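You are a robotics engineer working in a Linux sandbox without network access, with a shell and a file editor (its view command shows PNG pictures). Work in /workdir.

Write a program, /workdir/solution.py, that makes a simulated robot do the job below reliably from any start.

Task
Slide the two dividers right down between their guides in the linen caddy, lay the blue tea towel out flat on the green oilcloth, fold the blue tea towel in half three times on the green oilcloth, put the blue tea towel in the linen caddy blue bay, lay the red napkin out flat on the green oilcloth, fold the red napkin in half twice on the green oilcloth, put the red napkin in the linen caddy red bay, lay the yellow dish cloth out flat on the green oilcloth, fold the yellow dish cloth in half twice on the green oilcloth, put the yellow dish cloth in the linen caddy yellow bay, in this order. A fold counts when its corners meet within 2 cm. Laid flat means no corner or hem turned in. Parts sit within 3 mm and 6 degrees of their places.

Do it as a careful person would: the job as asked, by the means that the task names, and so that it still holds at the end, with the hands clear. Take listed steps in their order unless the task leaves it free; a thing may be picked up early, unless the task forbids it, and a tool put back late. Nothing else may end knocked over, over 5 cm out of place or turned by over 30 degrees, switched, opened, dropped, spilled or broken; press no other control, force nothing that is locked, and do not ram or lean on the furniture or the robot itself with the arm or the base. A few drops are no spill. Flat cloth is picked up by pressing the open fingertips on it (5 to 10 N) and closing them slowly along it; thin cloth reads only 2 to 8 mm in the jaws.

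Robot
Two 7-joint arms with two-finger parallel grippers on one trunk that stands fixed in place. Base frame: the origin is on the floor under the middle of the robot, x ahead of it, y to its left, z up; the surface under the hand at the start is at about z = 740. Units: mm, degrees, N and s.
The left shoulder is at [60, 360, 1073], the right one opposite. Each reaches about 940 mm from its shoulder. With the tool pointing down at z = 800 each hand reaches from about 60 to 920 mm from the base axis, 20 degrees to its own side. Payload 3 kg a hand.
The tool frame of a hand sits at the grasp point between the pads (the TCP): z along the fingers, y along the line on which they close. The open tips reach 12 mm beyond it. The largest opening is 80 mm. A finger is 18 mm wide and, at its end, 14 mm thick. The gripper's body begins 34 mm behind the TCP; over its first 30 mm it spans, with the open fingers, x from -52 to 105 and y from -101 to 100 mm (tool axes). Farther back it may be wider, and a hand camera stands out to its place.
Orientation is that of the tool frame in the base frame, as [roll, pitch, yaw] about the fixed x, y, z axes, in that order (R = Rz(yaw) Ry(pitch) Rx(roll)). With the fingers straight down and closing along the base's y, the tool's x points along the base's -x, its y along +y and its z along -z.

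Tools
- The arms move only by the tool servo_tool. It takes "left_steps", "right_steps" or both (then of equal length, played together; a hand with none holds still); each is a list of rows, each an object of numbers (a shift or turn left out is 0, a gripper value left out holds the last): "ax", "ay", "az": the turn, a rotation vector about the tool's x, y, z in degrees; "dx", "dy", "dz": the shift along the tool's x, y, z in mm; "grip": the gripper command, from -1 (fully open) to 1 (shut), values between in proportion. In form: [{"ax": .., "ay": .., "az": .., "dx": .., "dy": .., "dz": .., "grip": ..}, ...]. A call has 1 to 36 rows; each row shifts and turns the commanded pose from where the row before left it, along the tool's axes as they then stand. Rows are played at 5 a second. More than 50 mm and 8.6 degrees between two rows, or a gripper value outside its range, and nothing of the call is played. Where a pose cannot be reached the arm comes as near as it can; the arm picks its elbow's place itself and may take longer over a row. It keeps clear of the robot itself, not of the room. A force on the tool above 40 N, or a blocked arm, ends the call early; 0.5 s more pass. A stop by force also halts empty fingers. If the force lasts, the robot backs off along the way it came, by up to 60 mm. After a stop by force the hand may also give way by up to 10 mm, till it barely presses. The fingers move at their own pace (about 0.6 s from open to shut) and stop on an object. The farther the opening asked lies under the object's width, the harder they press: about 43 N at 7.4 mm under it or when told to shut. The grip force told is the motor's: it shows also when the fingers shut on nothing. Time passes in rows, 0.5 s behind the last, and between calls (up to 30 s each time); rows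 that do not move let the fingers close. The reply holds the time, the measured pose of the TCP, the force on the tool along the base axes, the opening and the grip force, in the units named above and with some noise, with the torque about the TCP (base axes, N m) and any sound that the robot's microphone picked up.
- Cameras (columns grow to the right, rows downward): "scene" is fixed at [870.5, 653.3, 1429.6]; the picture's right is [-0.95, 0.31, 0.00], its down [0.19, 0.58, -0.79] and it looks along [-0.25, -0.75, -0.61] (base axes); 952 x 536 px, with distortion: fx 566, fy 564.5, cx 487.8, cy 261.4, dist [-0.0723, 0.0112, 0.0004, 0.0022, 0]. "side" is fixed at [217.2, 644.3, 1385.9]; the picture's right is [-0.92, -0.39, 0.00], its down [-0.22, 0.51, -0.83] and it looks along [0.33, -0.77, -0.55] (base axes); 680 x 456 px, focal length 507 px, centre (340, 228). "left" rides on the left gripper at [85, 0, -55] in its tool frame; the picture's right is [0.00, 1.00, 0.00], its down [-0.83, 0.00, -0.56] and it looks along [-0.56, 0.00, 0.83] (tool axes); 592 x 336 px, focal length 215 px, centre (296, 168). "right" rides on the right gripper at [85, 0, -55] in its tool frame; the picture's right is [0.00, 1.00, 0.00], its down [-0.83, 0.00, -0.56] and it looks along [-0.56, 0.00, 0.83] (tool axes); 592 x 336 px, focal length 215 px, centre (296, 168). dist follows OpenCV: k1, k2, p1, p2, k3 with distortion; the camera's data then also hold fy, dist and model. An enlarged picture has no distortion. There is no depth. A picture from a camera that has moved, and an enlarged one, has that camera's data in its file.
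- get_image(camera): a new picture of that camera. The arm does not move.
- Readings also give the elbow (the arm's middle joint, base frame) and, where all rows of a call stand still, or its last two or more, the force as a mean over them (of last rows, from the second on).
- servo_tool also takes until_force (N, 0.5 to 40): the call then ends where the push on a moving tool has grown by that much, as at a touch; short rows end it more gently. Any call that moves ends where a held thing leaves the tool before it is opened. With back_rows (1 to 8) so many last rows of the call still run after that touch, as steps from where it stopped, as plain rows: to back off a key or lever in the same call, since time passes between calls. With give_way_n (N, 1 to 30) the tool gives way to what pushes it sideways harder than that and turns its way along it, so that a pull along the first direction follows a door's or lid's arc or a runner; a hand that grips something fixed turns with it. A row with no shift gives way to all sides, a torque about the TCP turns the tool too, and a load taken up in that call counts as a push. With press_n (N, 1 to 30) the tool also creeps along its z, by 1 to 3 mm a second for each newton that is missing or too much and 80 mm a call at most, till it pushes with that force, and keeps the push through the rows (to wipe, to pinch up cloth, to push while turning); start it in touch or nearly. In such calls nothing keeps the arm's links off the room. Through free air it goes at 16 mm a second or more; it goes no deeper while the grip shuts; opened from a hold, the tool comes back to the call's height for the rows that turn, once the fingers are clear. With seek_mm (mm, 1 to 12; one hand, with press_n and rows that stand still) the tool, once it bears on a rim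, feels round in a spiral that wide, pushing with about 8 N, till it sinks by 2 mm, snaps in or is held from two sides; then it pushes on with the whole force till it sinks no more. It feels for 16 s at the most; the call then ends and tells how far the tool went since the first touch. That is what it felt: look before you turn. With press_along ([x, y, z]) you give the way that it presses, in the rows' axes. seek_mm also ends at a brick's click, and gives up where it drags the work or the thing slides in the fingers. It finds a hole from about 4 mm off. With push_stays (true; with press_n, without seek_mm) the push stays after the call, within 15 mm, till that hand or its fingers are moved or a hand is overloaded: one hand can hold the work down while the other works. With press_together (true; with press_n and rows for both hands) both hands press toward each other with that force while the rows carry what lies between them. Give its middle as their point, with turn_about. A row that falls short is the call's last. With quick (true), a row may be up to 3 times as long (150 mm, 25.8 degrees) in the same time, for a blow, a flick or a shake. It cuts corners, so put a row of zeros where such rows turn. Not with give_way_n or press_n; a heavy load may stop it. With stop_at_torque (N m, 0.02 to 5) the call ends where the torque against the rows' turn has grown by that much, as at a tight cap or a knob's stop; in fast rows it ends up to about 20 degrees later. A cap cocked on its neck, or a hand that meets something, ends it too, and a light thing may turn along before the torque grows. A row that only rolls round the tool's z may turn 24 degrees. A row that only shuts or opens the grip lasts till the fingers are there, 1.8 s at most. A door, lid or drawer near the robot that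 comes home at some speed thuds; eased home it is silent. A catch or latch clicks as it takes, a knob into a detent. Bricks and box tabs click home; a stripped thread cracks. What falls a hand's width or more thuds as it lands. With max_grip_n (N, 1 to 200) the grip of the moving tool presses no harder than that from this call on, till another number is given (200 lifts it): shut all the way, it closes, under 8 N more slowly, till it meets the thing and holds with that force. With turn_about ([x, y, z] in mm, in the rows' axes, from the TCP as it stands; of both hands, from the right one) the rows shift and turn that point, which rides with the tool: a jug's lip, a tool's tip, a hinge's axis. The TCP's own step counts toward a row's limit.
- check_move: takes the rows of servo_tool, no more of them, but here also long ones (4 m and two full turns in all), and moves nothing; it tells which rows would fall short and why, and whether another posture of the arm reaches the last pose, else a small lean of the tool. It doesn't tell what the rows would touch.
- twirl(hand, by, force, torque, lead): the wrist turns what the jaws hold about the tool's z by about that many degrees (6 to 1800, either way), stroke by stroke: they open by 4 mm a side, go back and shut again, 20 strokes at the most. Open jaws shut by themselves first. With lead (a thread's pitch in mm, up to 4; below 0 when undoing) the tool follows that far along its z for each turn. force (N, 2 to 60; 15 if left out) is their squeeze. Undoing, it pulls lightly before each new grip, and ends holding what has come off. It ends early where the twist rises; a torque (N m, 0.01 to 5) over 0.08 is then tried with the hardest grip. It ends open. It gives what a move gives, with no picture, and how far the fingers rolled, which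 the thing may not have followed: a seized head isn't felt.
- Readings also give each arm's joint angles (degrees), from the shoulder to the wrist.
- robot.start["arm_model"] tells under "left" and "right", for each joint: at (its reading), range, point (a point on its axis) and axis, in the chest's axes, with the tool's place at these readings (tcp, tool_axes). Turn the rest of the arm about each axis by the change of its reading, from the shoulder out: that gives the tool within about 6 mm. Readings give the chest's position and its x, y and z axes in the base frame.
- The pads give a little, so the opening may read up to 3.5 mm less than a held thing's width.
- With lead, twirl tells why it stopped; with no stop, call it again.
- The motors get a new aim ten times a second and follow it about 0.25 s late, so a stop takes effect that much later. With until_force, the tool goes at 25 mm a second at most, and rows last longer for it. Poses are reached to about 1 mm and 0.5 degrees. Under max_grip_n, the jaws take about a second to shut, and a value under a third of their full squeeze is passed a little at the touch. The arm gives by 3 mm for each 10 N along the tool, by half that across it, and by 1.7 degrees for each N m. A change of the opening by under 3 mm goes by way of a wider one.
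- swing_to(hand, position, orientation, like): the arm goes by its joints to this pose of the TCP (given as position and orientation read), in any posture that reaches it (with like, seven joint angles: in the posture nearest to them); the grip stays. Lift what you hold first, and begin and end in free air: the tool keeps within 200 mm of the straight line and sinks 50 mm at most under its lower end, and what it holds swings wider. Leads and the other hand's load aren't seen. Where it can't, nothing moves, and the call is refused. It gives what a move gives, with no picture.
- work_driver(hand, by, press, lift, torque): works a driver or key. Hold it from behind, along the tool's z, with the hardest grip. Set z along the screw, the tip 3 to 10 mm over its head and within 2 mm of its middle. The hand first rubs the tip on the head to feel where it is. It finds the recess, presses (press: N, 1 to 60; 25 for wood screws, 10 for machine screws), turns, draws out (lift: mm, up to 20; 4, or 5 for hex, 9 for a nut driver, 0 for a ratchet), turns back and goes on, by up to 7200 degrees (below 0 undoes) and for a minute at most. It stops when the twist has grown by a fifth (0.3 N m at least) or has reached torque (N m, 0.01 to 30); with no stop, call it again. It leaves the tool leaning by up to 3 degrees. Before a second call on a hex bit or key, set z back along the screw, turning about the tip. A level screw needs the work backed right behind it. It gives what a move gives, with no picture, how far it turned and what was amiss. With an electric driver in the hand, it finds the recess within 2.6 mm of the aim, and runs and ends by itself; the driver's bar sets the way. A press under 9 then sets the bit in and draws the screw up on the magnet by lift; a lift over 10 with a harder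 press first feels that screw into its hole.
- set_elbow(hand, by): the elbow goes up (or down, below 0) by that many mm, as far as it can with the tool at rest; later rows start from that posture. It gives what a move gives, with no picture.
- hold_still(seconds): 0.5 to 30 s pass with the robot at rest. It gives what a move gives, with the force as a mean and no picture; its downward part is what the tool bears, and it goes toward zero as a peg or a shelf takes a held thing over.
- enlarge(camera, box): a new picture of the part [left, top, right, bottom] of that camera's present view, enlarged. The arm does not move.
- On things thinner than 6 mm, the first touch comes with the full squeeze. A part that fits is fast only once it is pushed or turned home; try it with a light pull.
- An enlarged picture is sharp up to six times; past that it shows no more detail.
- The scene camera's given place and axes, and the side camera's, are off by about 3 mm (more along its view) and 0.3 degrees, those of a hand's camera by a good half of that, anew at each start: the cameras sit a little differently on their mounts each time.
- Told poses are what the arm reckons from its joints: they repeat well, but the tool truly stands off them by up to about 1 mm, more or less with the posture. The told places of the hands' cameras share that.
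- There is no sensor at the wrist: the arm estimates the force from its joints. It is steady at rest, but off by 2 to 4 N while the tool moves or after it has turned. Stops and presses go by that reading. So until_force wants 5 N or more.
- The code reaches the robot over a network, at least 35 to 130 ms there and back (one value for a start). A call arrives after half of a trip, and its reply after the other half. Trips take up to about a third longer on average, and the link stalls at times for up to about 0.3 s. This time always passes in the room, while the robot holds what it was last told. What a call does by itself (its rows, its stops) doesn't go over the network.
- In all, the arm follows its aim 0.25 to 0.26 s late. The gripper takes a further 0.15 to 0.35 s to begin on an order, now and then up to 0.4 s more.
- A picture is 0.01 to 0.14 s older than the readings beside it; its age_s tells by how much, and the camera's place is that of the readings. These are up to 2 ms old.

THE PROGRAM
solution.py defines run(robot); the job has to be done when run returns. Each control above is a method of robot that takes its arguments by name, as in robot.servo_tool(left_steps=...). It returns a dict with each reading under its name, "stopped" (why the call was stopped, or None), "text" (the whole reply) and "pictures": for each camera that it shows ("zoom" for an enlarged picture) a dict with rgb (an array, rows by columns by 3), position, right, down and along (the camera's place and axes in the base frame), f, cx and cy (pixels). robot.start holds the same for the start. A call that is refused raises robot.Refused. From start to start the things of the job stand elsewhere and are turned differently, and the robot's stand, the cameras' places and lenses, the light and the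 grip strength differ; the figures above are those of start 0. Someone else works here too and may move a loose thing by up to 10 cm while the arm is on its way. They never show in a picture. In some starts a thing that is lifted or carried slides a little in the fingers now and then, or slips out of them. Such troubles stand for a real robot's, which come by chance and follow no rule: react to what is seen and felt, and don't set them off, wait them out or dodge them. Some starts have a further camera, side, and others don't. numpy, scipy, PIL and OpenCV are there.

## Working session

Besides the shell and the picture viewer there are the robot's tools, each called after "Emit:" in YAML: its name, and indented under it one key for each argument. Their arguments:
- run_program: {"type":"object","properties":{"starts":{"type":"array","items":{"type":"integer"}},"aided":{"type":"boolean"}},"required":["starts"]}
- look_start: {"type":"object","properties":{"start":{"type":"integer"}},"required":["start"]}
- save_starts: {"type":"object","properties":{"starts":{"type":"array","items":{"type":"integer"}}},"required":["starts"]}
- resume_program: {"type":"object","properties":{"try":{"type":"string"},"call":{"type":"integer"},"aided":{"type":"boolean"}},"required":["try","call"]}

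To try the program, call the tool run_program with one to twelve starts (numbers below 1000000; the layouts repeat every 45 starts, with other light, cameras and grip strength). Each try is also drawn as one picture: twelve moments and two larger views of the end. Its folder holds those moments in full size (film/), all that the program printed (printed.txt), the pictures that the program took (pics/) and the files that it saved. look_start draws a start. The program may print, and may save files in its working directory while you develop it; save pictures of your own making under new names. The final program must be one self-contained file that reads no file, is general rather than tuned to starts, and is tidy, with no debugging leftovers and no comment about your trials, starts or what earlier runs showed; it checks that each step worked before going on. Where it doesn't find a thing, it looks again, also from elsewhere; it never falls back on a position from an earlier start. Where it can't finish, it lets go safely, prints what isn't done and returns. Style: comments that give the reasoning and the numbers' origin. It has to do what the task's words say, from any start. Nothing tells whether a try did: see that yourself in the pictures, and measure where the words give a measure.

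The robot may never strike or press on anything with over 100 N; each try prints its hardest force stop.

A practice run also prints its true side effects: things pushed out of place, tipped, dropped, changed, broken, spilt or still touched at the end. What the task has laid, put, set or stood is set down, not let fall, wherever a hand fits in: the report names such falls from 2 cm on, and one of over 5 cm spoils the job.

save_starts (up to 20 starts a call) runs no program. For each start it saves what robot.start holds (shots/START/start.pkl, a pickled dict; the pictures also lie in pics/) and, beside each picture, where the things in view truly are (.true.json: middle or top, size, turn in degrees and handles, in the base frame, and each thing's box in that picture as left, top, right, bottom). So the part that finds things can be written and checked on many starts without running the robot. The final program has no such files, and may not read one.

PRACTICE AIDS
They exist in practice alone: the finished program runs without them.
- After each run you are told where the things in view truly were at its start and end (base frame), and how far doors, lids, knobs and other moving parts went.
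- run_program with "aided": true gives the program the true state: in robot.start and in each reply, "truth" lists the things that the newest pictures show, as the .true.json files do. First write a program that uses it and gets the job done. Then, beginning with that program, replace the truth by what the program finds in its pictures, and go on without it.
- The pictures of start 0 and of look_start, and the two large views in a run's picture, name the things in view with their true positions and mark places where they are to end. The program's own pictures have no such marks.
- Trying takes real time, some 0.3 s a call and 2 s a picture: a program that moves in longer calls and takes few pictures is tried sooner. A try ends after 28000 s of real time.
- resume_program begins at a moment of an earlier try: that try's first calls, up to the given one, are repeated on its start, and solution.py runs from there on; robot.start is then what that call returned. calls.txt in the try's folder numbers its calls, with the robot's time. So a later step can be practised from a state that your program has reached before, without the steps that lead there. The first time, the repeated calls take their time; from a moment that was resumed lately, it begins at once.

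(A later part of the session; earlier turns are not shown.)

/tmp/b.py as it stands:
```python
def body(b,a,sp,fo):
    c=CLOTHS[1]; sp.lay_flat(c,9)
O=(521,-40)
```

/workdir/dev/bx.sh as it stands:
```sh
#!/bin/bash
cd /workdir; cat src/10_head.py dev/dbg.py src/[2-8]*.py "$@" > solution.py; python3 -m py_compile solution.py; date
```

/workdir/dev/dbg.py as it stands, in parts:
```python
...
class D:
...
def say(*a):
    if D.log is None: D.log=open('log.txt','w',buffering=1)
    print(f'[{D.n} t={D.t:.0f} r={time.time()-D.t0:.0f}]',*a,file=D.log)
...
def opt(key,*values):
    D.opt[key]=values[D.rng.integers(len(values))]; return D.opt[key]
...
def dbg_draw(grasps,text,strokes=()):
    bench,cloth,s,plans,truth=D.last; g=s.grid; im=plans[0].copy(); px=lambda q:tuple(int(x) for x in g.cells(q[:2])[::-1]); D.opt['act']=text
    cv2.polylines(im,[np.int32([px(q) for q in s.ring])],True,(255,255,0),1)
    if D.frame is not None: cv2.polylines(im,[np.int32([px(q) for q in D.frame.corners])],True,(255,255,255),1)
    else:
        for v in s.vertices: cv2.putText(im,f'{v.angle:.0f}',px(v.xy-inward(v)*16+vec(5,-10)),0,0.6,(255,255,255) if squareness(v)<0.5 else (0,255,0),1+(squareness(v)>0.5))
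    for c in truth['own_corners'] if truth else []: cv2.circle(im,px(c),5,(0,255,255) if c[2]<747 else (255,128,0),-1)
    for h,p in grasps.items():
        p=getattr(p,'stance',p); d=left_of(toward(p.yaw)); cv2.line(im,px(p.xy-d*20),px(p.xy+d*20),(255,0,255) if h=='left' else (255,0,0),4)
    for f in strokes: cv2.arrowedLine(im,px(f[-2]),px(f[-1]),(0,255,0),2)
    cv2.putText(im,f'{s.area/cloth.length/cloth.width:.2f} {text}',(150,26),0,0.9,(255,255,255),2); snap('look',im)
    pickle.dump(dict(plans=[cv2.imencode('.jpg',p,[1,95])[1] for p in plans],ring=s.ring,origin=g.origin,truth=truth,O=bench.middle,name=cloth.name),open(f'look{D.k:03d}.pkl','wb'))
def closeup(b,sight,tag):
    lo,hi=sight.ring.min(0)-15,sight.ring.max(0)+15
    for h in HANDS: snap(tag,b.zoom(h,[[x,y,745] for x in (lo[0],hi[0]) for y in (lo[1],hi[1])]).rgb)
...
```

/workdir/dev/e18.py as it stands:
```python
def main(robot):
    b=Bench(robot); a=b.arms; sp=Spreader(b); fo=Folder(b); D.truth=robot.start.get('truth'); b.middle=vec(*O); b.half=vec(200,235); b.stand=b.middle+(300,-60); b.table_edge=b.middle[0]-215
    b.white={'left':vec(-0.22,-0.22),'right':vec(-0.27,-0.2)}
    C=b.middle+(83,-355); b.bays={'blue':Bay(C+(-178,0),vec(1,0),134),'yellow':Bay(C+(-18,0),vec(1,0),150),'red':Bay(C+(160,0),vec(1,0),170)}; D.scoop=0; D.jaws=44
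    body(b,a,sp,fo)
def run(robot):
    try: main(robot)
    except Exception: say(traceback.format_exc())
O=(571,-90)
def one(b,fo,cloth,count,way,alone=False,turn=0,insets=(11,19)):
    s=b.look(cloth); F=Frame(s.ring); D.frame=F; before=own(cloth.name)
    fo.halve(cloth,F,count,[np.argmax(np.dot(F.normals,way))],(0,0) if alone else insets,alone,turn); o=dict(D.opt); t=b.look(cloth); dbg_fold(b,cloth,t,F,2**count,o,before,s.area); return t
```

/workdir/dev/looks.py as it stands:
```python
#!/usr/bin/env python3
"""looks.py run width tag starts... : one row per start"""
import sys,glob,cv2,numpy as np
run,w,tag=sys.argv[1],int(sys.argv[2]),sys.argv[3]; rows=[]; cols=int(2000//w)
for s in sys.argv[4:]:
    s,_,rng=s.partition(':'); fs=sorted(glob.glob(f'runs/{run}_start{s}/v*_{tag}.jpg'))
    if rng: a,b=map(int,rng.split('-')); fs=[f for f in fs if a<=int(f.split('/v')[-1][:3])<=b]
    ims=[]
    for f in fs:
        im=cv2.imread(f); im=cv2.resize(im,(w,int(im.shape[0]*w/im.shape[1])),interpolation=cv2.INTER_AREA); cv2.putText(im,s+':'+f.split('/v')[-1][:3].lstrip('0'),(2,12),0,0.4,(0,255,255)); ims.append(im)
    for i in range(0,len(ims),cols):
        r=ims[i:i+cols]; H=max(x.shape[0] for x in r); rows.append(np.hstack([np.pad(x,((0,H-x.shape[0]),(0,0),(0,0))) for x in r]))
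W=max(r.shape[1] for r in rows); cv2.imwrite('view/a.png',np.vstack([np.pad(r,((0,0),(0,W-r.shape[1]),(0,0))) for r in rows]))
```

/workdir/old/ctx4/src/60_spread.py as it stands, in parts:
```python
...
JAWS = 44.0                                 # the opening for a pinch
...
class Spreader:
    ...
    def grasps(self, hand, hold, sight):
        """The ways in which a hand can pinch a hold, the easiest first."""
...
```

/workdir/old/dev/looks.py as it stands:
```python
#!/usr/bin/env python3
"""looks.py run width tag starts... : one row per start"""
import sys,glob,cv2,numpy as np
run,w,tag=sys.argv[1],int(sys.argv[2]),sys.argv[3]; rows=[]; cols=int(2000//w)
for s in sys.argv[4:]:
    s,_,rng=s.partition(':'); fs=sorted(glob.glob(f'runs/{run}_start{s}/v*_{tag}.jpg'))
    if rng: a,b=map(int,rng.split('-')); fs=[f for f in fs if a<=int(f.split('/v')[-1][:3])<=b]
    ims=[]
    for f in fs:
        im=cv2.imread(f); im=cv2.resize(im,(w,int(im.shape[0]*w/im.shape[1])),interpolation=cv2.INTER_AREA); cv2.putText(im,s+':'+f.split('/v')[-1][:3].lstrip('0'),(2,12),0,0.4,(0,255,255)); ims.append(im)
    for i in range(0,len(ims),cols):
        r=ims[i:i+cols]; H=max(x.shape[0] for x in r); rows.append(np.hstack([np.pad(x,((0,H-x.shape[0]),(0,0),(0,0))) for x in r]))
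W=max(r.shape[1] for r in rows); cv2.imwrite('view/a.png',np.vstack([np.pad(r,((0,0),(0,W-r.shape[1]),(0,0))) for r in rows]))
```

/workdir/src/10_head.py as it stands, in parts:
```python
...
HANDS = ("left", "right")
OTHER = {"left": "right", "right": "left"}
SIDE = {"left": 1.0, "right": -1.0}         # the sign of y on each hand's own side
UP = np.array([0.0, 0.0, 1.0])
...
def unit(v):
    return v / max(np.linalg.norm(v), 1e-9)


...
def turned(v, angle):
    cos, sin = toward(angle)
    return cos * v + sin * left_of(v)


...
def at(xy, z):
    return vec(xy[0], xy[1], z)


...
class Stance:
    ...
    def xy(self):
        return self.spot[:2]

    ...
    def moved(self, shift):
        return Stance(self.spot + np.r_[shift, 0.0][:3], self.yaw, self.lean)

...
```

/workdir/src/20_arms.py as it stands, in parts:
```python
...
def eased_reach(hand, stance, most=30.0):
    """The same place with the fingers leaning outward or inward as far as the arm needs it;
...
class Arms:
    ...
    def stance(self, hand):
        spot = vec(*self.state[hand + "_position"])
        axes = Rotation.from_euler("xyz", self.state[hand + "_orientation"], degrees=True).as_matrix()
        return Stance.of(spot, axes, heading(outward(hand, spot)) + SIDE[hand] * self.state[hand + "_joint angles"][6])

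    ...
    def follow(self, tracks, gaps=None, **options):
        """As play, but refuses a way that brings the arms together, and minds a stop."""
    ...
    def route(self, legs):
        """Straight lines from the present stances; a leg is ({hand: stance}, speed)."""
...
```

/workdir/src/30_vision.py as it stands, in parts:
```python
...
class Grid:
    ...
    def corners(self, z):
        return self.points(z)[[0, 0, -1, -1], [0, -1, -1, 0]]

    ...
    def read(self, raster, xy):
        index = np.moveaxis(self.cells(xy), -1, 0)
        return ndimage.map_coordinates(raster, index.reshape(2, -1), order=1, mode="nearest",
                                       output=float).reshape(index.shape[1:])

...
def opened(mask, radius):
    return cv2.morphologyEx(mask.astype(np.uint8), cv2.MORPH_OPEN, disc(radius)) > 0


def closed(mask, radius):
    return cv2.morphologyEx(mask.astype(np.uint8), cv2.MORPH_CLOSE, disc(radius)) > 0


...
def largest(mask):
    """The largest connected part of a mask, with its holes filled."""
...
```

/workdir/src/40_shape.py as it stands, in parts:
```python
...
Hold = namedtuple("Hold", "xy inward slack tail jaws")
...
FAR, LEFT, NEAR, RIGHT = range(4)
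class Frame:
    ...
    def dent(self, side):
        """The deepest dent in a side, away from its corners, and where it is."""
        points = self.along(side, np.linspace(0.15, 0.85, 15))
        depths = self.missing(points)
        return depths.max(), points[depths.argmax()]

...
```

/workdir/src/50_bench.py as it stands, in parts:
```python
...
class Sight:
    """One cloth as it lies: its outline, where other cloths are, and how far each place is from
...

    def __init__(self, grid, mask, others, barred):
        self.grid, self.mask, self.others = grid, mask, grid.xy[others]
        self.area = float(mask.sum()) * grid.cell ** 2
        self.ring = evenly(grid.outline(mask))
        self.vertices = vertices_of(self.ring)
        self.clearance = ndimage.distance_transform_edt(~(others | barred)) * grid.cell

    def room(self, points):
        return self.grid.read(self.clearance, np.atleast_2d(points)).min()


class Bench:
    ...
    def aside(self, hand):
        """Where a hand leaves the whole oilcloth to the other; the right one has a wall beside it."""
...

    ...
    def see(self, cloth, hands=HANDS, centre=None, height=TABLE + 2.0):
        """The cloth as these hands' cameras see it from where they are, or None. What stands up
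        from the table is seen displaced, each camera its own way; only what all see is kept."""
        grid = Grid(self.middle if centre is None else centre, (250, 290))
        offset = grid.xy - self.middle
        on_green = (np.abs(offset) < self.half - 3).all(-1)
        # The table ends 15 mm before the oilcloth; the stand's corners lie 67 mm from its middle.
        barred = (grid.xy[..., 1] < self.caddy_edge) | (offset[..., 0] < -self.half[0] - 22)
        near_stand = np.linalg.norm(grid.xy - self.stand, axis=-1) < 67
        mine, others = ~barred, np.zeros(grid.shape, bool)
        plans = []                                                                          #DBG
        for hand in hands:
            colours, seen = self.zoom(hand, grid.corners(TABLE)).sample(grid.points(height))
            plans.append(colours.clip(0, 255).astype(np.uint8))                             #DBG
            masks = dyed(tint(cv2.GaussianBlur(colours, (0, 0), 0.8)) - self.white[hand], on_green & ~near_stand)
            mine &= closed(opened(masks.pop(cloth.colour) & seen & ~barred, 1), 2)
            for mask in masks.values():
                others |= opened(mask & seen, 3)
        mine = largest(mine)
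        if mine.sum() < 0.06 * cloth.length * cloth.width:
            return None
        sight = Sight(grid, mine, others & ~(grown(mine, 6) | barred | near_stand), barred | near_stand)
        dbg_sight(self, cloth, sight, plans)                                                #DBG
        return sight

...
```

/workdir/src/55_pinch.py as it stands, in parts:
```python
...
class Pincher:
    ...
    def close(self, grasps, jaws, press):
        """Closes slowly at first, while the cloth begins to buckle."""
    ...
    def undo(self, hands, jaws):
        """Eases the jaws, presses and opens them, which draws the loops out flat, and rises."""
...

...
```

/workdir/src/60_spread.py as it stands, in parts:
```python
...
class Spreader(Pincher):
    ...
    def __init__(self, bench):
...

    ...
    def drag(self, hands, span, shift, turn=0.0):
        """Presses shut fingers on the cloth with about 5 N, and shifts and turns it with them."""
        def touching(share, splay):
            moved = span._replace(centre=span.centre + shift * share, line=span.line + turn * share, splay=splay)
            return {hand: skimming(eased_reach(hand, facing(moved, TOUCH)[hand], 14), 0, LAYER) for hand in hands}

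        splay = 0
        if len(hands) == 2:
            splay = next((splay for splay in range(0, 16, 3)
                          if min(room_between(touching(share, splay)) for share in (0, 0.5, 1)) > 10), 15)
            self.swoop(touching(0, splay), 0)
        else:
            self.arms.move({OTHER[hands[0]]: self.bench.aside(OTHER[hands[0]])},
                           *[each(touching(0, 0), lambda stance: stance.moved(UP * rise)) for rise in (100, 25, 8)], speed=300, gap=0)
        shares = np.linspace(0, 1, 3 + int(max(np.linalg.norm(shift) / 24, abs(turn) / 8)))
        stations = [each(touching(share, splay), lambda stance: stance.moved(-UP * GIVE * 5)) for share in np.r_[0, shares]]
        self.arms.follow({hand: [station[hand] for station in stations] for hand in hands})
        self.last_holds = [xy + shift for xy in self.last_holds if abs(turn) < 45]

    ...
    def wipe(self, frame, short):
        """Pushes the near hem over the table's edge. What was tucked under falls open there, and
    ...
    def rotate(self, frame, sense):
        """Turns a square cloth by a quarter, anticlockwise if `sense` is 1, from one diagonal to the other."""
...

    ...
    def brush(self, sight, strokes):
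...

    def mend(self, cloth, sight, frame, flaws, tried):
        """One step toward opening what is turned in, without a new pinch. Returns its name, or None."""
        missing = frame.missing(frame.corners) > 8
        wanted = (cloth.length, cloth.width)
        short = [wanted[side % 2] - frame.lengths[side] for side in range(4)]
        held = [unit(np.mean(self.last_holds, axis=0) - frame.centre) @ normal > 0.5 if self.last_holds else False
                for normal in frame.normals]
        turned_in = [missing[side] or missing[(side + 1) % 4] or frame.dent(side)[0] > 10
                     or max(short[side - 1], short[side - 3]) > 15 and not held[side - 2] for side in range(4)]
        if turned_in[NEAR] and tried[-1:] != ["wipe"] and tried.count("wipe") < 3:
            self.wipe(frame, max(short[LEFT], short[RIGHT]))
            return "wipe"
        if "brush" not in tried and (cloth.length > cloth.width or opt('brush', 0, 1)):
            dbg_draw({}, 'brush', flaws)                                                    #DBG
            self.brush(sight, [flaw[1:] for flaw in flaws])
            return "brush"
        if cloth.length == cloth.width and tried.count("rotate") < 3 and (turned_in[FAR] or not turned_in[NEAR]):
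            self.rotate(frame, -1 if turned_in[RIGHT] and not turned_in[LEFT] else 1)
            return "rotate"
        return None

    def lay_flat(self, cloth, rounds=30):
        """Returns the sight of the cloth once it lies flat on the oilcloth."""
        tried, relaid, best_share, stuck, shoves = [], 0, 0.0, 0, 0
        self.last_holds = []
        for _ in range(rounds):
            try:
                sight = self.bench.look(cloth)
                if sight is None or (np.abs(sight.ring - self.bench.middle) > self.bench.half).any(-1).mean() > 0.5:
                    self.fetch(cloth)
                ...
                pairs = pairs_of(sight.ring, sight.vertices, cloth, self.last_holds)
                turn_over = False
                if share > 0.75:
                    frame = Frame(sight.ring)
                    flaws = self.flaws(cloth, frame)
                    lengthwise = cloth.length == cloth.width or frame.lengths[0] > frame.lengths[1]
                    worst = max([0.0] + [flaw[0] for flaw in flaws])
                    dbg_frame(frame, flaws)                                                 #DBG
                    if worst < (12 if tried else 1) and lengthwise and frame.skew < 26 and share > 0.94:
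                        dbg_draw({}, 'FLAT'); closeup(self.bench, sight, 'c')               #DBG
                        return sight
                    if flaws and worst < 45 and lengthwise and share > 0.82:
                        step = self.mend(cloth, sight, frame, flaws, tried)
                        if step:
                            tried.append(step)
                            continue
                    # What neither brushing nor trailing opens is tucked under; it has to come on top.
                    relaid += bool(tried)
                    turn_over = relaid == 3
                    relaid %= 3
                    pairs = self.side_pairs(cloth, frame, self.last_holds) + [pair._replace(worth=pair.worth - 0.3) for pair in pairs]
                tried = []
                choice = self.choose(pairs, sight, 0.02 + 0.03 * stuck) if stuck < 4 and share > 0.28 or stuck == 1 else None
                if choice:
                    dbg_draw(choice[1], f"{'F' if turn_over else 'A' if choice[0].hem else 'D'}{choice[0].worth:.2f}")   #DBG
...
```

View /workdir/view/a.png

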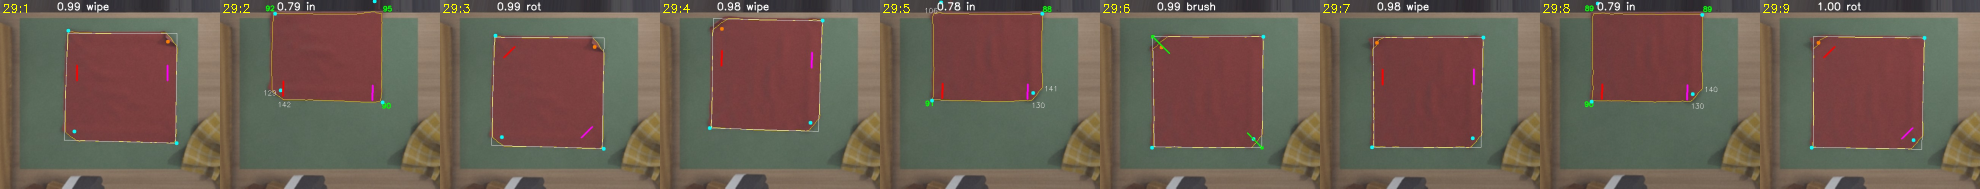

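```bash
cd /workdir && python3 - <<'E'
s=open('src/50_bench.py').read()
s=s.replace('''    def __init__(self, grid, mask, others, barred):
        self.grid, self.mask, self.others = grid, mask, grid.xy[others]
''','''    def __init__(self, grid, mask, shadow, others, barred):
        self.grid, self.mask, self.others = grid, mask, grid.xy[others]
        self.shadow = grid.xy[shadow & ~mask]       # what only one camera sees covered
''')
s=s.replace('''    def room(self, points):''','''    def stands_at(self, corner):
        """Whether the cloth stands up near this corner of its frame: the two cameras then disagree."""
        near = np.linalg.norm(self.shadow - corner, axis=1) < 27
        D.opt.setdefault('stands', []).append(int(near.sum()))                              #DBG
        return near.sum() > 150

    def room(self, points):''')
s=s.replace("mine, others = ~barred, np.zeros(grid.shape, bool)","views, others = [], np.zeros(grid.shape, bool)")
s=s.replace("mine &= closed(opened(masks.pop(cloth.colour) & seen & ~barred, 1), 2)","views.append(closed(opened(masks.pop(cloth.colour) & seen & ~barred, 1), 2))")
s=s.replace("        mine = largest(mine)\n","        mine = largest(np.all(views, axis=0))\n")
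s=s.replace("Sight(grid, mine, others & ~","Sight(grid, mine, opened(np.any(views, axis=0) & ~mine, 2), others & ~")
s=s.replace("grid.xy[shadow & ~mask]","grid.xy[shadow]        ")
s=s.replace("near.sum() > 150","near.sum() > 100")
open('src/50_bench.py','w').write(s)
s=open('src/60_spread.py').read()
a=s.index("    def mend("); b=s.index("    def lay_flat(")
s=s[:a]+'''    def crimp(self, sight, corner, way):
        """A corner that was once turned over curls up again however often it is smoothed. So it is
        stroked out, bent the other way by a pinch, and opened. `way` leads into the cloth."""
        choices = [(grasp.cost + 0.5 * (SIDE[hand] * (corner[1] - self.bench.middle[1]) < 0), hand, grasp) for hand in HANDS
                   for grasp in self.grasps(hand, Hold(corner, way, 20, 9, JAWS), sight)]
        if choices:
            _, hand, grasp = min(choices, key=lambda choice: choice[0])
            dbg_draw({hand: grasp}, 'crimp')                                                #DBG
            stations = [{hand: eased_reach(hand, grasp.stance.moved(at(way * 44, rise)))} for rise in (100, 30, 4)]
            stations[0][OTHER[hand]] = self.bench.aside(OTHER[hand])
            self.arms.follow(self.arms.route(list(zip(stations + [{hand: grasp.stance.moved(UP * 3)}], (550, 350, 120, 80)))), JAWS)
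            self.close({hand: grasp}, JAWS, 10)
            self.undo([hand], JAWS + 6)

    def mend(self, cloth, sight, frame, flaws, tried):
        """One step toward opening what is turned in, without lifting the cloth. Returns its name, or None."""
        missing = frame.missing(frame.corners)
        standing = np.array([sight.stands_at(corner) for corner in frame.corners]) & (missing > 4)
        if standing.any() and tried.count("crimp") < 2:
            for corner in frame.corners[standing]:
                self.crimp(sight, corner, unit(sum(-normal for normal in frame.normals if normal @ (corner - frame.centre) > 0)))
            return "crimp"
        under = (missing > 8) & ~standing
        short = [(cloth.length, cloth.width)[side % 2] - frame.lengths[side] for side in range(4)]
        held = [bool(self.last_holds) and unit(np.mean(self.last_holds, axis=0) - frame.centre) @ normal > 0.5
                for normal in frame.normals]
        hems = [frame.dent(side)[0] > 10 or max(short[side - 1], short[side - 3]) > 15 and not held[side - 2]
                for side in range(4)]
        if (hems[NEAR] or under[2:].any()) and tried[-1:] != ["wipe"] and tried.count("wipe") < 3:
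            self.wipe(frame, max(short[LEFT], short[RIGHT]))
            return "wipe"
        if cloth.length == cloth.width and tried.count("rotate") < 3 and (under[:2].any() or hems[FAR] or hems[LEFT] or hems[RIGHT]):
            self.rotate(frame, 1 if under[1] or hems[LEFT] else -1)
            return "rotate"
        if flaws and "brush" not in tried:
            dbg_draw({}, 'brush', flaws)                                                    #DBG
            self.brush(sight, [flaw[1:] for flaw in flaws])
            return "brush"
        return None

'''+s[b:]
old=s[s.index("                    if worst < (12 if tried else 1)"):s.index("                    # What neither brushing")]
s=s.replace(old,'''                    if worst < 45 and lengthwise and share > 0.82:
                        step = self.mend(cloth, sight, frame, flaws, tried)
                        if step:
                            tried.append(step)
                            continue
                    if worst < 12 and lengthwise and frame.skew < 26 and share > 0.94:
                        dbg_draw({}, 'FLAT'); closeup(self.bench, sight, 'c')               #DBG
                        return sight
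''')
s=s.replace("        self.last_holds = [xy + shift for xy in self.last_holds if abs(turn) < 45]","        self.last_holds = [span.centre + shift + turned(xy - span.centre, turn) for xy in self.last_holds]")
open('src/60_spread.py','w').write(s)
s=open('dev/dbg.py').read()
s=s.replace("D.opt['act']=text\n","D.opt['act']=text; say('act',text,D.opt.get('stands',''),np.round(D.frame.missing(D.frame.corners)) if D.frame else '')\n")
open('dev/dbg.py','w').write(s)
E
dev/bx.sh dev/e18.py /tmp/b.py
```

```text
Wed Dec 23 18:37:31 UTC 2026
```

Emit:
resume_program:
  try: "020_start29"
  call: 89
  aided: true

```text
start 29: the program ran to its end; ended at 281 s after 79 calls; force stops 1, the hardest at 40 N; side effects: none; picture: runs/056_start29/film.png
truly, at the start (base frame, mm): divider middle [785.0, -145.0, 769.0], turned 72.0 degrees; divider middle [832.0, -160.0, 769.0], turned 72.0 degrees; blue tea towel middle [555.0, -50.0, 762.0], its own corners [[526.0, -179.0, 745.0], [508.0, -65.0, 741.0], [589.0, 26.0, 741.0], [626.0, -114.0, 752.0]], 26% lying open; green oilcloth top [521.0, -40.0, 740.0], turned 90.0 degrees; linen caddy blue bay top [426.0, -395.0, 746.0], turned 90.0 degrees; red napkin middle [455.0, 229.0, 756.0], its own corners [[463.0, 180.0, 741.0], [545.0, 257.0, 764.0], [454.0, 358.0, 741.0], [348.0, 197.0, 741.0]], 32% lying open; linen caddy red bay top [764.0, -395.0, 746.0], turned 90.0 degrees; yellow dish cloth middle [705.0, 264.0, 754.0], its own corners [[818.0, 303.0, 746.0], [759.0, 303.0, 741.0], [567.0, 241.0, 741.0], [720.0, 150.0, 742.0]], 41% lying open; linen caddy yellow bay top [586.0, -395.0, 746.0], turned 90.0 degrees; linen caddy middle [604.0, -395.0, 762.0], turned -90.0 degrees; green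 baguette pizza middle [516.0, 511.0, 761.0], turned 88.0 degrees; divider stand middle [809.0, -153.0, 750.0], turned 72.0 degrees; serving board middle [516.0, 545.0, 746.0], turned 90.0 degrees; red baguette pizza middle [516.0, 579.0, 761.0], turned 93.0 degrees
truly, at the end (base frame, mm): divider middle [785.0, -145.0, 769.0], turned 72.0 degrees; divider middle [832.0, -160.0, 769.0], turned 72.0 degrees; blue tea towel middle [425.0, -405.0, 786.0], its own corners [[379.0, -416.0, 766.0], [361.0, -432.0, 747.0], [423.0, -393.0, 747.0], [490.0, -432.0, 747.0]], 13% lying open; green oilcloth top [521.0, -40.0, 740.0], turned 90.0 degrees; linen caddy blue bay top [426.0, -395.0, 746.0], turned 90.0 degrees; red napkin middle [519.0, -45.0, 741.0], its own corners [[370.0, 100.0, 741.0], [380.0, -186.0, 741.0], [669.0, -187.0, 741.0], [660.0, 103.0, 750.0]], 100% lying open; linen caddy red bay top [764.0, -395.0, 746.0], turned 90.0 degrees; yellow dish cloth middle [705.0, 264.0, 754.0], its own corners [[818.0, 303.0, 746.0], [759.0, 303.0, 741.0], [567.0, 241.0, 741.0], [720.0, 150.0, 742.0]], 41% lying open; linen caddy yellow bay top [586.0, -395.0, 746.0], turned 90.0 degrees; linen caddy middle [604.0, -395.0, 762.0], turned -90.0 degrees; divider stand middle [809.0, -153.0, 750.0], turned 72.0 degrees
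```

```bash
cd /workdir; cut -c1-150 runs/056_*/log.txt | grep -v "bear\|elbow" | head -24; python3 dev/looks.py 056 220 'look' 29
```

```text
[2 t=0 r=2] look 1 0.99 own [[352,-150,741],[619,-134,741],[650,136,741],[381,113,765]] open 0.98 top 765.0
[2 t=0 r=2] act wipe [33, 161, 88, 62] [18.  4. 20.  2.]
[8 t=169 r=14] look 2 0.80 own [[308,-186,682],[512,-170,741],[542,99,741],[274,78,706]] open 0.83 top 748.0
[8 t=169 r=14] act in  
[15 t=179 r=26] look 3 0.99 own [[367,-185,741],[635,-165,741],[665,102,741],[395,78,764]] open 1.0 top 764.0
[15 t=179 r=26] act rot [35, 201, 70, 41] [17.  3. 22.  3.]
[23 t=193 r=43] look 4 0.99 own [[326,92,741],[352,-172,741],[624,-194,741],[590,72,764]] open 0.99 top 764.0
[23 t=193 r=43] act crimp [60, 236, 111, 294] [ 3. 26.  2. 21.]
[26 t=199 r=53] pinch 44.0 ['l z1.9 g2.3 f5.8']
[30 t=205 r=64] act crimp [60, 236, 111, 294] [ 3. 26.  2. 21.]
[33 t=213 r=77] pinch 44.0 ['r z1.7 g2.5 f15.6']
[40 t=221 r=91] look 6 0.99 own [[333,100,741],[357,-172,746],[628,-190,741],[621,99,750]] open 0.97 top 750.0
[40 t=221 r=91] act crimp [0, 293, 156, 123] [ 2.  5.  2. 31.]
[43 t=227 r=102] pinch 44.0 ['l z1.8 g1.9 f6.3']
[47 t=233 r=115] act crimp [0, 293, 156, 123] [ 2.  5.  2. 31.]
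[50 t=240 r=130] pinch 44.0 ['r z2.0 g2.3 f12.2']
[52 t=242 r=134] STOP servo_tool row 2 (right hand): the force on the tool passed its limit at 40 N  [549, 340, 1136] [1, 3, 1, 103, 1, 98, 2] [368, -
[58 t=250 r=146] look 8 0.99 own [[335,102,741],[362,-168,747],[632,-185,741],[624,103,750]] open 0.99 top 750.0
[58 t=250 r=146] act wipe [56, 274, 145, 95] [ 3.  5.  2. 32.]
[64 t=259 r=162] look 9 0.79 own [[309,102,685],[297,-165,712],[545,-183,741],[536,106,749]] open 0.83 top 749.0
[64 t=259 r=162] act in  
[70 t=269 r=179] look 10 1.00 own [[370,100,741],[379,-180,741],[669,-187,741],[660,103,750]] open 1.0 top 755.0
[70 t=269 r=179] act brush [122, 325, 202, 293] [ 3.  6.  4. 16.]
[77 t=280 r=195] look 11 1.00 own [[370,100,741],[380,-186,741],[669,-187,741],[660,103,750]] open 1.0 top 751.0
```

View /workdir/view/a.png

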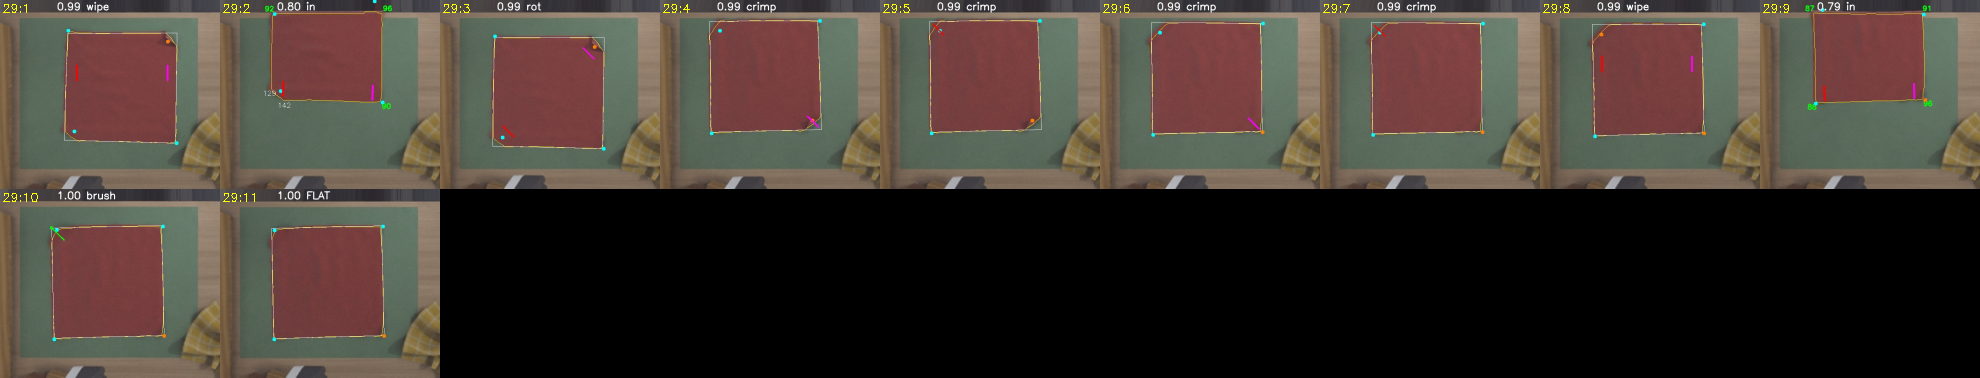

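```bash
cd /workdir; wc -l src/*.py dev/*.py; cat src/10_head.py src/20_arms.py
```

```text
   116 src/10_head.py
   201 src/20_arms.py
   139 src/30_vision.py
   171 src/40_shape.py
   257 src/50_bench.py
   445 src/52_caddy.py
   237 src/55_pinch.py
   394 src/60_spread.py
   177 src/65_fold.py
    27 src/80_job.py
    14 dev/an20.py
    14 dev/an21.py
     9 dev/an22.py
    15 dev/an23.py
    13 dev/an24.py
    11 dev/an25.py
    17 dev/an34.py
    22 dev/an50.py
    13 dev/an51.py
   101 dev/base0.py
    32 dev/col.py
    10 dev/col2.py
    32 dev/col3.py
    80 dev/dbg.py
    23 dev/e1.py
    23 dev/e10.py
    38 dev/e11.py
    11 dev/e12.py
    26 dev/e13.py
    16 dev/e14.py
    23 dev/e15.py
    29 dev/e16.py
    25 dev/e17.py
    12 dev/e18.py
     8 dev/e19.py
    39 dev/e2.py
    21 dev/e20.py
    28 dev/e3.py
     5 dev/e4.py
    13 dev/e5.py
    19 dev/e6.py
     5 dev/e7.py
    15 dev/e8.py
    18 dev/e9.py
    34 dev/fake.py
    13 dev/looks.py
    17 dev/mk.py
     9 dev/mont.py
    19 dev/off1.py
    26 dev/ortho.py
    13 dev/ov.py
    19 dev/undef.py
   227 dev/x_common.py
    39 dev/x_div.py
    57 dev/x_fold.py
    14 dev/x_see.py
  3431 total
import itertools
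import math
from collections import namedtuple

import cv2
import numpy as np
from scipy import ndimage, optimize
from scipy.spatial.transform import Rotation

HANDS = ("left", "right")
OTHER = {"left": "right", "right": "left"}
SIDE = {"left": 1.0, "right": -1.0}         # the sign of y on each hand's own side
UP = np.array([0.0, 0.0, 1.0])

TABLE = 740.0                               # height of the table top, as given
TOUCH = TABLE + 12.0                        # height of the TCP with the finger tips on the table
FLOOR = TABLE + 6.0                         # of the caddy, and of the slots in the dividers' stand
GIVE = 0.3                                  # mm that an arm gives for each newton along the tool
LAYER = 2.0                                 # what one layer of cloth reads in the jaws


class Trouble(Exception):
    """A step did not go as planned; the caller tries again or gives up."""


def vec(*values):
    return np.array(values, float)


def unit(v):
    return v / max(np.linalg.norm(v), 1e-9)


def dist(a, b):
    return float(np.linalg.norm(np.asarray(a, float) - b))


def heading(v):
    return math.degrees(math.atan2(v[1], v[0]))


def toward(angle):
    return vec(math.cos(math.radians(angle)), math.sin(math.radians(angle)))


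def left_of(v):
    return vec(-v[1], v[0])


def turned(v, angle):
    cos, sin = toward(angle)
    return cos * v + sin * left_of(v)


def wrap(angle, about=0.0, period=360.0):
    return (angle - about + period / 2) % period - period / 2 + about


def at(xy, z):
    return vec(xy[0], xy[1], z)


def eased(share):
    return share * share * (3.0 - 2.0 * share)


def tilt(lean):
    """The rotation that swings downward fingers toward the level direction `lean` (degrees)."""
    return cv2.Rodrigues(np.radians([lean[1], -lean[0], 0.0]))[0]


class Stance:
    """A pose with the fingers down, in numbers that can be blended without losing whole turns.
    The jaws close across the heading `yaw`, and the hand's camera sits opposite to it."""

    def __init__(self, spot, yaw=0.0, lean=(0.0, 0.0)):
        self.spot, self.yaw, self.lean = np.asarray(spot, float), yaw, np.asarray(lean, float)
        cos, sin = toward(yaw)
        self.axes = tilt(self.lean) @ [[-cos, -sin, 0], [-sin, cos, 0], [0, 0, -1]]

    @staticmethod
    def of(spot, axes, about):
        """The stance with these tool axes whose yaw is nearest to `about`."""
        lean = unit(axes[:2, 2]) * math.degrees(math.acos(min(1.0, -axes[2, 2])))
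        return Stance(spot, wrap(heading(-tilt(lean).T @ axes[:, 0]), about), lean)

    @property
    def xy(self):
        return self.spot[:2]

    def carry(self, points):
        """Points of the tool frame in the base frame."""
        return self.spot + np.asarray(points) @ self.axes.T

    def moved(self, shift):
        return Stance(self.spot + np.r_[shift, 0.0][:3], self.yaw, self.lean)

    def drawn_back(self, distance):
        return self.moved(-distance * self.axes[:, 2])

    def level(self, z):
        return Stance(at(self.spot, z), self.yaw, self.lean)

    def blend(self, other, share):
        return Stance(self.spot + (other.spot - self.spot) * share,
                      self.yaw + (other.yaw - self.yaw) * share,
                      self.lean + (other.lean - self.lean) * share)

    def angle_to(self, other):
        return math.hypot(other.yaw - self.yaw, dist(other.lean, self.lean))


def each(stances, change):
    return {hand: change(stance) for hand, stance in stances.items()}


# ---------------------------------------------------------------------------------------------
# The arms: what they can reach, what they would touch, and how they are moved
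# ---------------------------------------------------------------------------------------------

SHOULDER = {"left": vec(60, 360, 1073), "right": vec(60, -360, 1073)}
# From robot.start["arm_model"]: the wrist's centre lies 207 mm behind the TCP and 88 mm off the
# tool's axis, and the elbow's range holds it between 201 and 719 mm from the shoulder.
WRIST_BACK, WRIST_OFF, FOLDED, STRETCHED = 207.0, 88.0, 220.0, 712.0
CAMERA_SEAT = vec(85, 0, -55)

# The hand as balls (x, y, z, radius in the tool frame) round the given outline of its body.
HAND_BALLS = np.array([[0, -68, -68, 38], [0, -24, -68, 38], [0, 24, -68, 38], [0, 68, -68, 38],
                       [82, 0, -60, 28], [45, 0, -85, 28], [-25, 0, -65, 31], [0, 0, -130, 56],
                       [-45, 40, -135, 42], [0, 0, -200, 58],
                       [0, 0, -255, 55], [0, 28, -12, 24], [0, -28, -12, 24]], float)
# The rim of the hand's underside, which begins 34 mm behind the TCP.
HAND_RIM = np.array([[x, y, -34] for x in (-32, 0, 32) for y in (-101, -50, 50, 101)]
                    + [[105, 22, -34], [105, -22, -34], [68, 0, -34], [-52, 0, -34]], float)


def outward(hand, spot):
    return unit((spot[:2] - SHOULDER[hand][:2]))


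def wrist_of(hand, stance):
    """Where the wrist's centre comes when it is swung toward the shoulder, as the arm holds it."""
    axis = stance.axes[:, 2]
    back = stance.spot - WRIST_BACK * axis
    home = SHOULDER[hand] - back
    return back + WRIST_OFF * unit(home - (home @ axis) * axis)


def span_of(hand, stance):
    return dist(wrist_of(hand, stance), SHOULDER[hand])


def roll_of(hand, stance):
    """The last joint's angle, roughly: 0 with the camera on the shoulder's side of the hand."""
    return SIDE[hand] * (stance.yaw - heading(outward(hand, stance.spot - WRIST_BACK * stance.axes[:, 2])))


def reaches(hand, stance, spare=0.0):
    """The last joint turns from -209 to 119 degrees; a swung elbow uses up some of that."""
    return FOLDED < span_of(hand, stance) < STRETCHED - spare and -170.0 < roll_of(hand, stance) < 100.0


def eased_reach(hand, stance, most=30.0):
    """The same place with the fingers leaning outward or inward as far as the arm needs it;
    a degree of lean moves the wrist by 3.6 mm."""
    lean = 0.0
    for _ in range(4):
        span = span_of(hand, Stance(stance.spot, stance.yaw, stance.lean + lean * outward(hand, stance.spot)))
        lean = np.clip(lean + (span - np.clip(span, FOLDED + 25, STRETCHED - 12)) / 3.2, -most, most)
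    return Stance(stance.spot, stance.yaw, stance.lean + lean * outward(hand, stance.spot))


def balls_of(hand, stance):
    """Hand, wrist and forearm as balls in the base frame."""
    wrist = wrist_of(hand, stance)
    inward = unit(SHOULDER[hand] - wrist)
    across = at(unit(-left_of(inward)), 0)
    forearm = unit(inward + 0.45 * UP)
    centres = [wrist, wrist + 75 * across, wrist - 30 * across, wrist + 100 * forearm + 55 * across,
               wrist + 100 * forearm, wrist + 200 * forearm]
    return np.vstack([stance.carry(HAND_BALLS[:, :3]), centres]), np.r_[HAND_BALLS[:, 3], 60, 52, 55, 45, 50, 62]


def room_between(stances):
    """The gap between the two arms."""
    (a, ra), (b, rb) = (balls_of(hand, stances[hand]) for hand in HANDS)
    return float((np.linalg.norm(a[:, None] - b[None], axis=2) - ra[:, None] - rb[None]).min())


class Arms:
    """Turns stances in the base frame into the rows of servo_tool and keeps the newest readings."""

    ROW = 0.2                               # seconds that a row lasts

    def __init__(self, robot):
        self.robot = robot
        self.state = robot.start

    def call(self, tool, **arguments):
        try:
            reply = getattr(self.robot, tool)(**arguments)
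        except self.robot.Refused as refusal:
            raise Trouble(f"{tool} was refused: {refusal}") from refusal
        if "left_position" in reply:
            self.state = reply
        dbg_call(self, tool, reply)                                                         #DBG
        return reply

    def stance(self, hand):
        spot = vec(*self.state[hand + "_position"])
        axes = Rotation.from_euler("xyz", self.state[hand + "_orientation"], degrees=True).as_matrix()
        return Stance.of(spot, axes, heading(outward(hand, spot)) + SIDE[hand] * self.state[hand + "_joint angles"][6])

    def stances(self, hands=HANDS):
        return {hand: self.stance(hand) for hand in hands}

    def gap(self, hand):
        return self.state[hand + "_finger_gap"]

    def loaded(self, hand):
        """The jaws squeeze, and something keeps them apart."""
        return self.state[hand + "_grasp_force"] > 5 and self.gap(hand) > 0.9

    def force(self, hand):                                                                  #DBG
        return vec(*self.state[hand + "_ft_force"])                                         #DBG

    def play(self, tracks, gaps=None, **options):
        """Plays one stance a row for each hand; `gaps` holds one opening, or one for each row,
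        for all hands or by hand. Returns why the call was stopped, or None."""
        count = len(next(iter(tracks.values())))
        gaps = gaps if isinstance(gaps, dict) else dict.fromkeys(tracks, gaps)
        last = self.stances(tracks)
        for first in range(0, count, 36):
            steps, quick = {}, False
            for hand, track in tracks.items():
                rows = steps[hand + "_steps"] = []
                for index in range(first, min(count, first + 36)):
                    back = last[hand].axes.T
                    shift = back @ (track[index].spot - last[hand].spot)
                    turn = Rotation.from_matrix(back @ track[index].axes).as_rotvec(degrees=True)
                    quick |= bool(np.linalg.norm(shift) > 49.5 or np.linalg.norm(turn) > 8.5)
                    rows.append(dict(zip(("dx", "dy", "dz", "ax", "ay", "az"), map(float, np.r_[shift, turn]))))
                    if gaps[hand] is not None:
                        rows[-1]["grip"] = float(1.0 - np.broadcast_to(gaps[hand], count)[index] / 40.0)
                    last[hand] = track[index]
            reply = self.call("servo_tool", **steps, **options, **({"quick": True} if quick else {}))
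            if reply["stopped"]:
                return reply["stopped"]
        return None

    def follow(self, tracks, gaps=None, **options):
        """As play, but refuses a way that brings the arms together, and minds a stop."""
        now = self.stances()
        room = min(room_between(now) - 2.0, 2.0)
        for stances in zip(*tracks.values()):
            if room_between({**now, **dict(zip(tracks, stances))}) < room:
                raise Trouble("the arms would meet")
        stopped = self.play(tracks, gaps, **options)
        if stopped:
            raise Trouble(stopped)
        if any(dist(self.stance(hand).spot, track[-1].spot) > 15 for hand, track in tracks.items()):
            say('SHORT', {h: (t[-1].spot, t[-1].yaw, t[-1].lean, self.stance(h).spot, self.state[h + '_joint angles']) for h, t in tracks.items()})   #DBG
            raise Trouble("an arm fell short")

    def route(self, legs):
        """Straight lines from the present stances; a leg is ({hand: stance}, speed)."""
        last = self.stances({hand for goal, _ in legs for hand in goal})
        tracks = {hand: [] for hand in last}
        for goal, speed in legs:
            goal = {**last, **goal}
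            seconds = max(max(dist(goal[hand].spot, last[hand].spot) / speed,
                              last[hand].angle_to(goal[hand]) / 75.0) for hand in last)
            count = max(1, math.ceil(seconds / self.ROW))
            for hand in last:
                tracks[hand] += [last[hand].blend(goal[hand], (row + 1) / count) for row in range(count)]
            last = goal
        return tracks

    def move(self, *goals, speed=500.0, gap=None):
        self.follow(self.route([(goal, speed) for goal in goals]), gap)

    def trace(self, curve, seconds, gaps=None):
        """Follows curve(0..1), which gives {hand: stance}, starting and ending gently."""
        now = self.stances()
        for count in range(max(2, round(seconds / self.ROW)), 60):
            stations = [curve(eased((row + 1) / count)) for row in range(count)]
            if all(dist(a[hand].spot, b[hand].spot) < 120 and a[hand].angle_to(b[hand]) < 17
                   for a, b in zip([now] + stations, stations) for hand in b):
                break
        self.follow({hand: [station[hand] for station in stations] for hand in stations[0]}, gaps)

    def glide(self, goal, seconds):
        """A straight, gentle move, for hands that carry something."""
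        start = self.stances(goal)
        self.trace(lambda share: {hand: start[hand].blend(goal[hand], share) for hand in goal}, seconds)

    def feel(self, hand, goal, force, speed=25.0):
        """Goes slowly toward a stance till something bears on the hand; returns how far it fell short."""
        self.play(self.route([({hand: goal}, speed)]), until_force=force)
        return dist(self.stance(hand).spot, goal.spot)

    def grip(self, hands, gaps, **options):
        """Works the jaws, one row for each opening, with the hands standing still."""
        return self.play({hand: [self.stance(hand)] * len(gaps) for hand in hands}, gaps, **options)

    def raise_elbow(self, hand):
        """Turns of the hand swing the elbow aside bit by bit, toward the wall or the other arm.
        With the third and fifth joints at zero it stands on top again."""
        joints = list(self.state[hand + "_joint angles"])
        if abs(joints[2]) > 14:
            stance = self.stance(hand)
            joints[0], joints[2], joints[4] = -SIDE[hand] * heading(outward(hand, stance.spot)), 0.0, 0.0
            self.call("swing_to", hand=hand, position=list(map(float, stance.spot)), like=joints,
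                      orientation=self.state[hand + "_orientation"])
            say('elbow', hand, self.state[hand + '_joint angles'])                           #DBG
```

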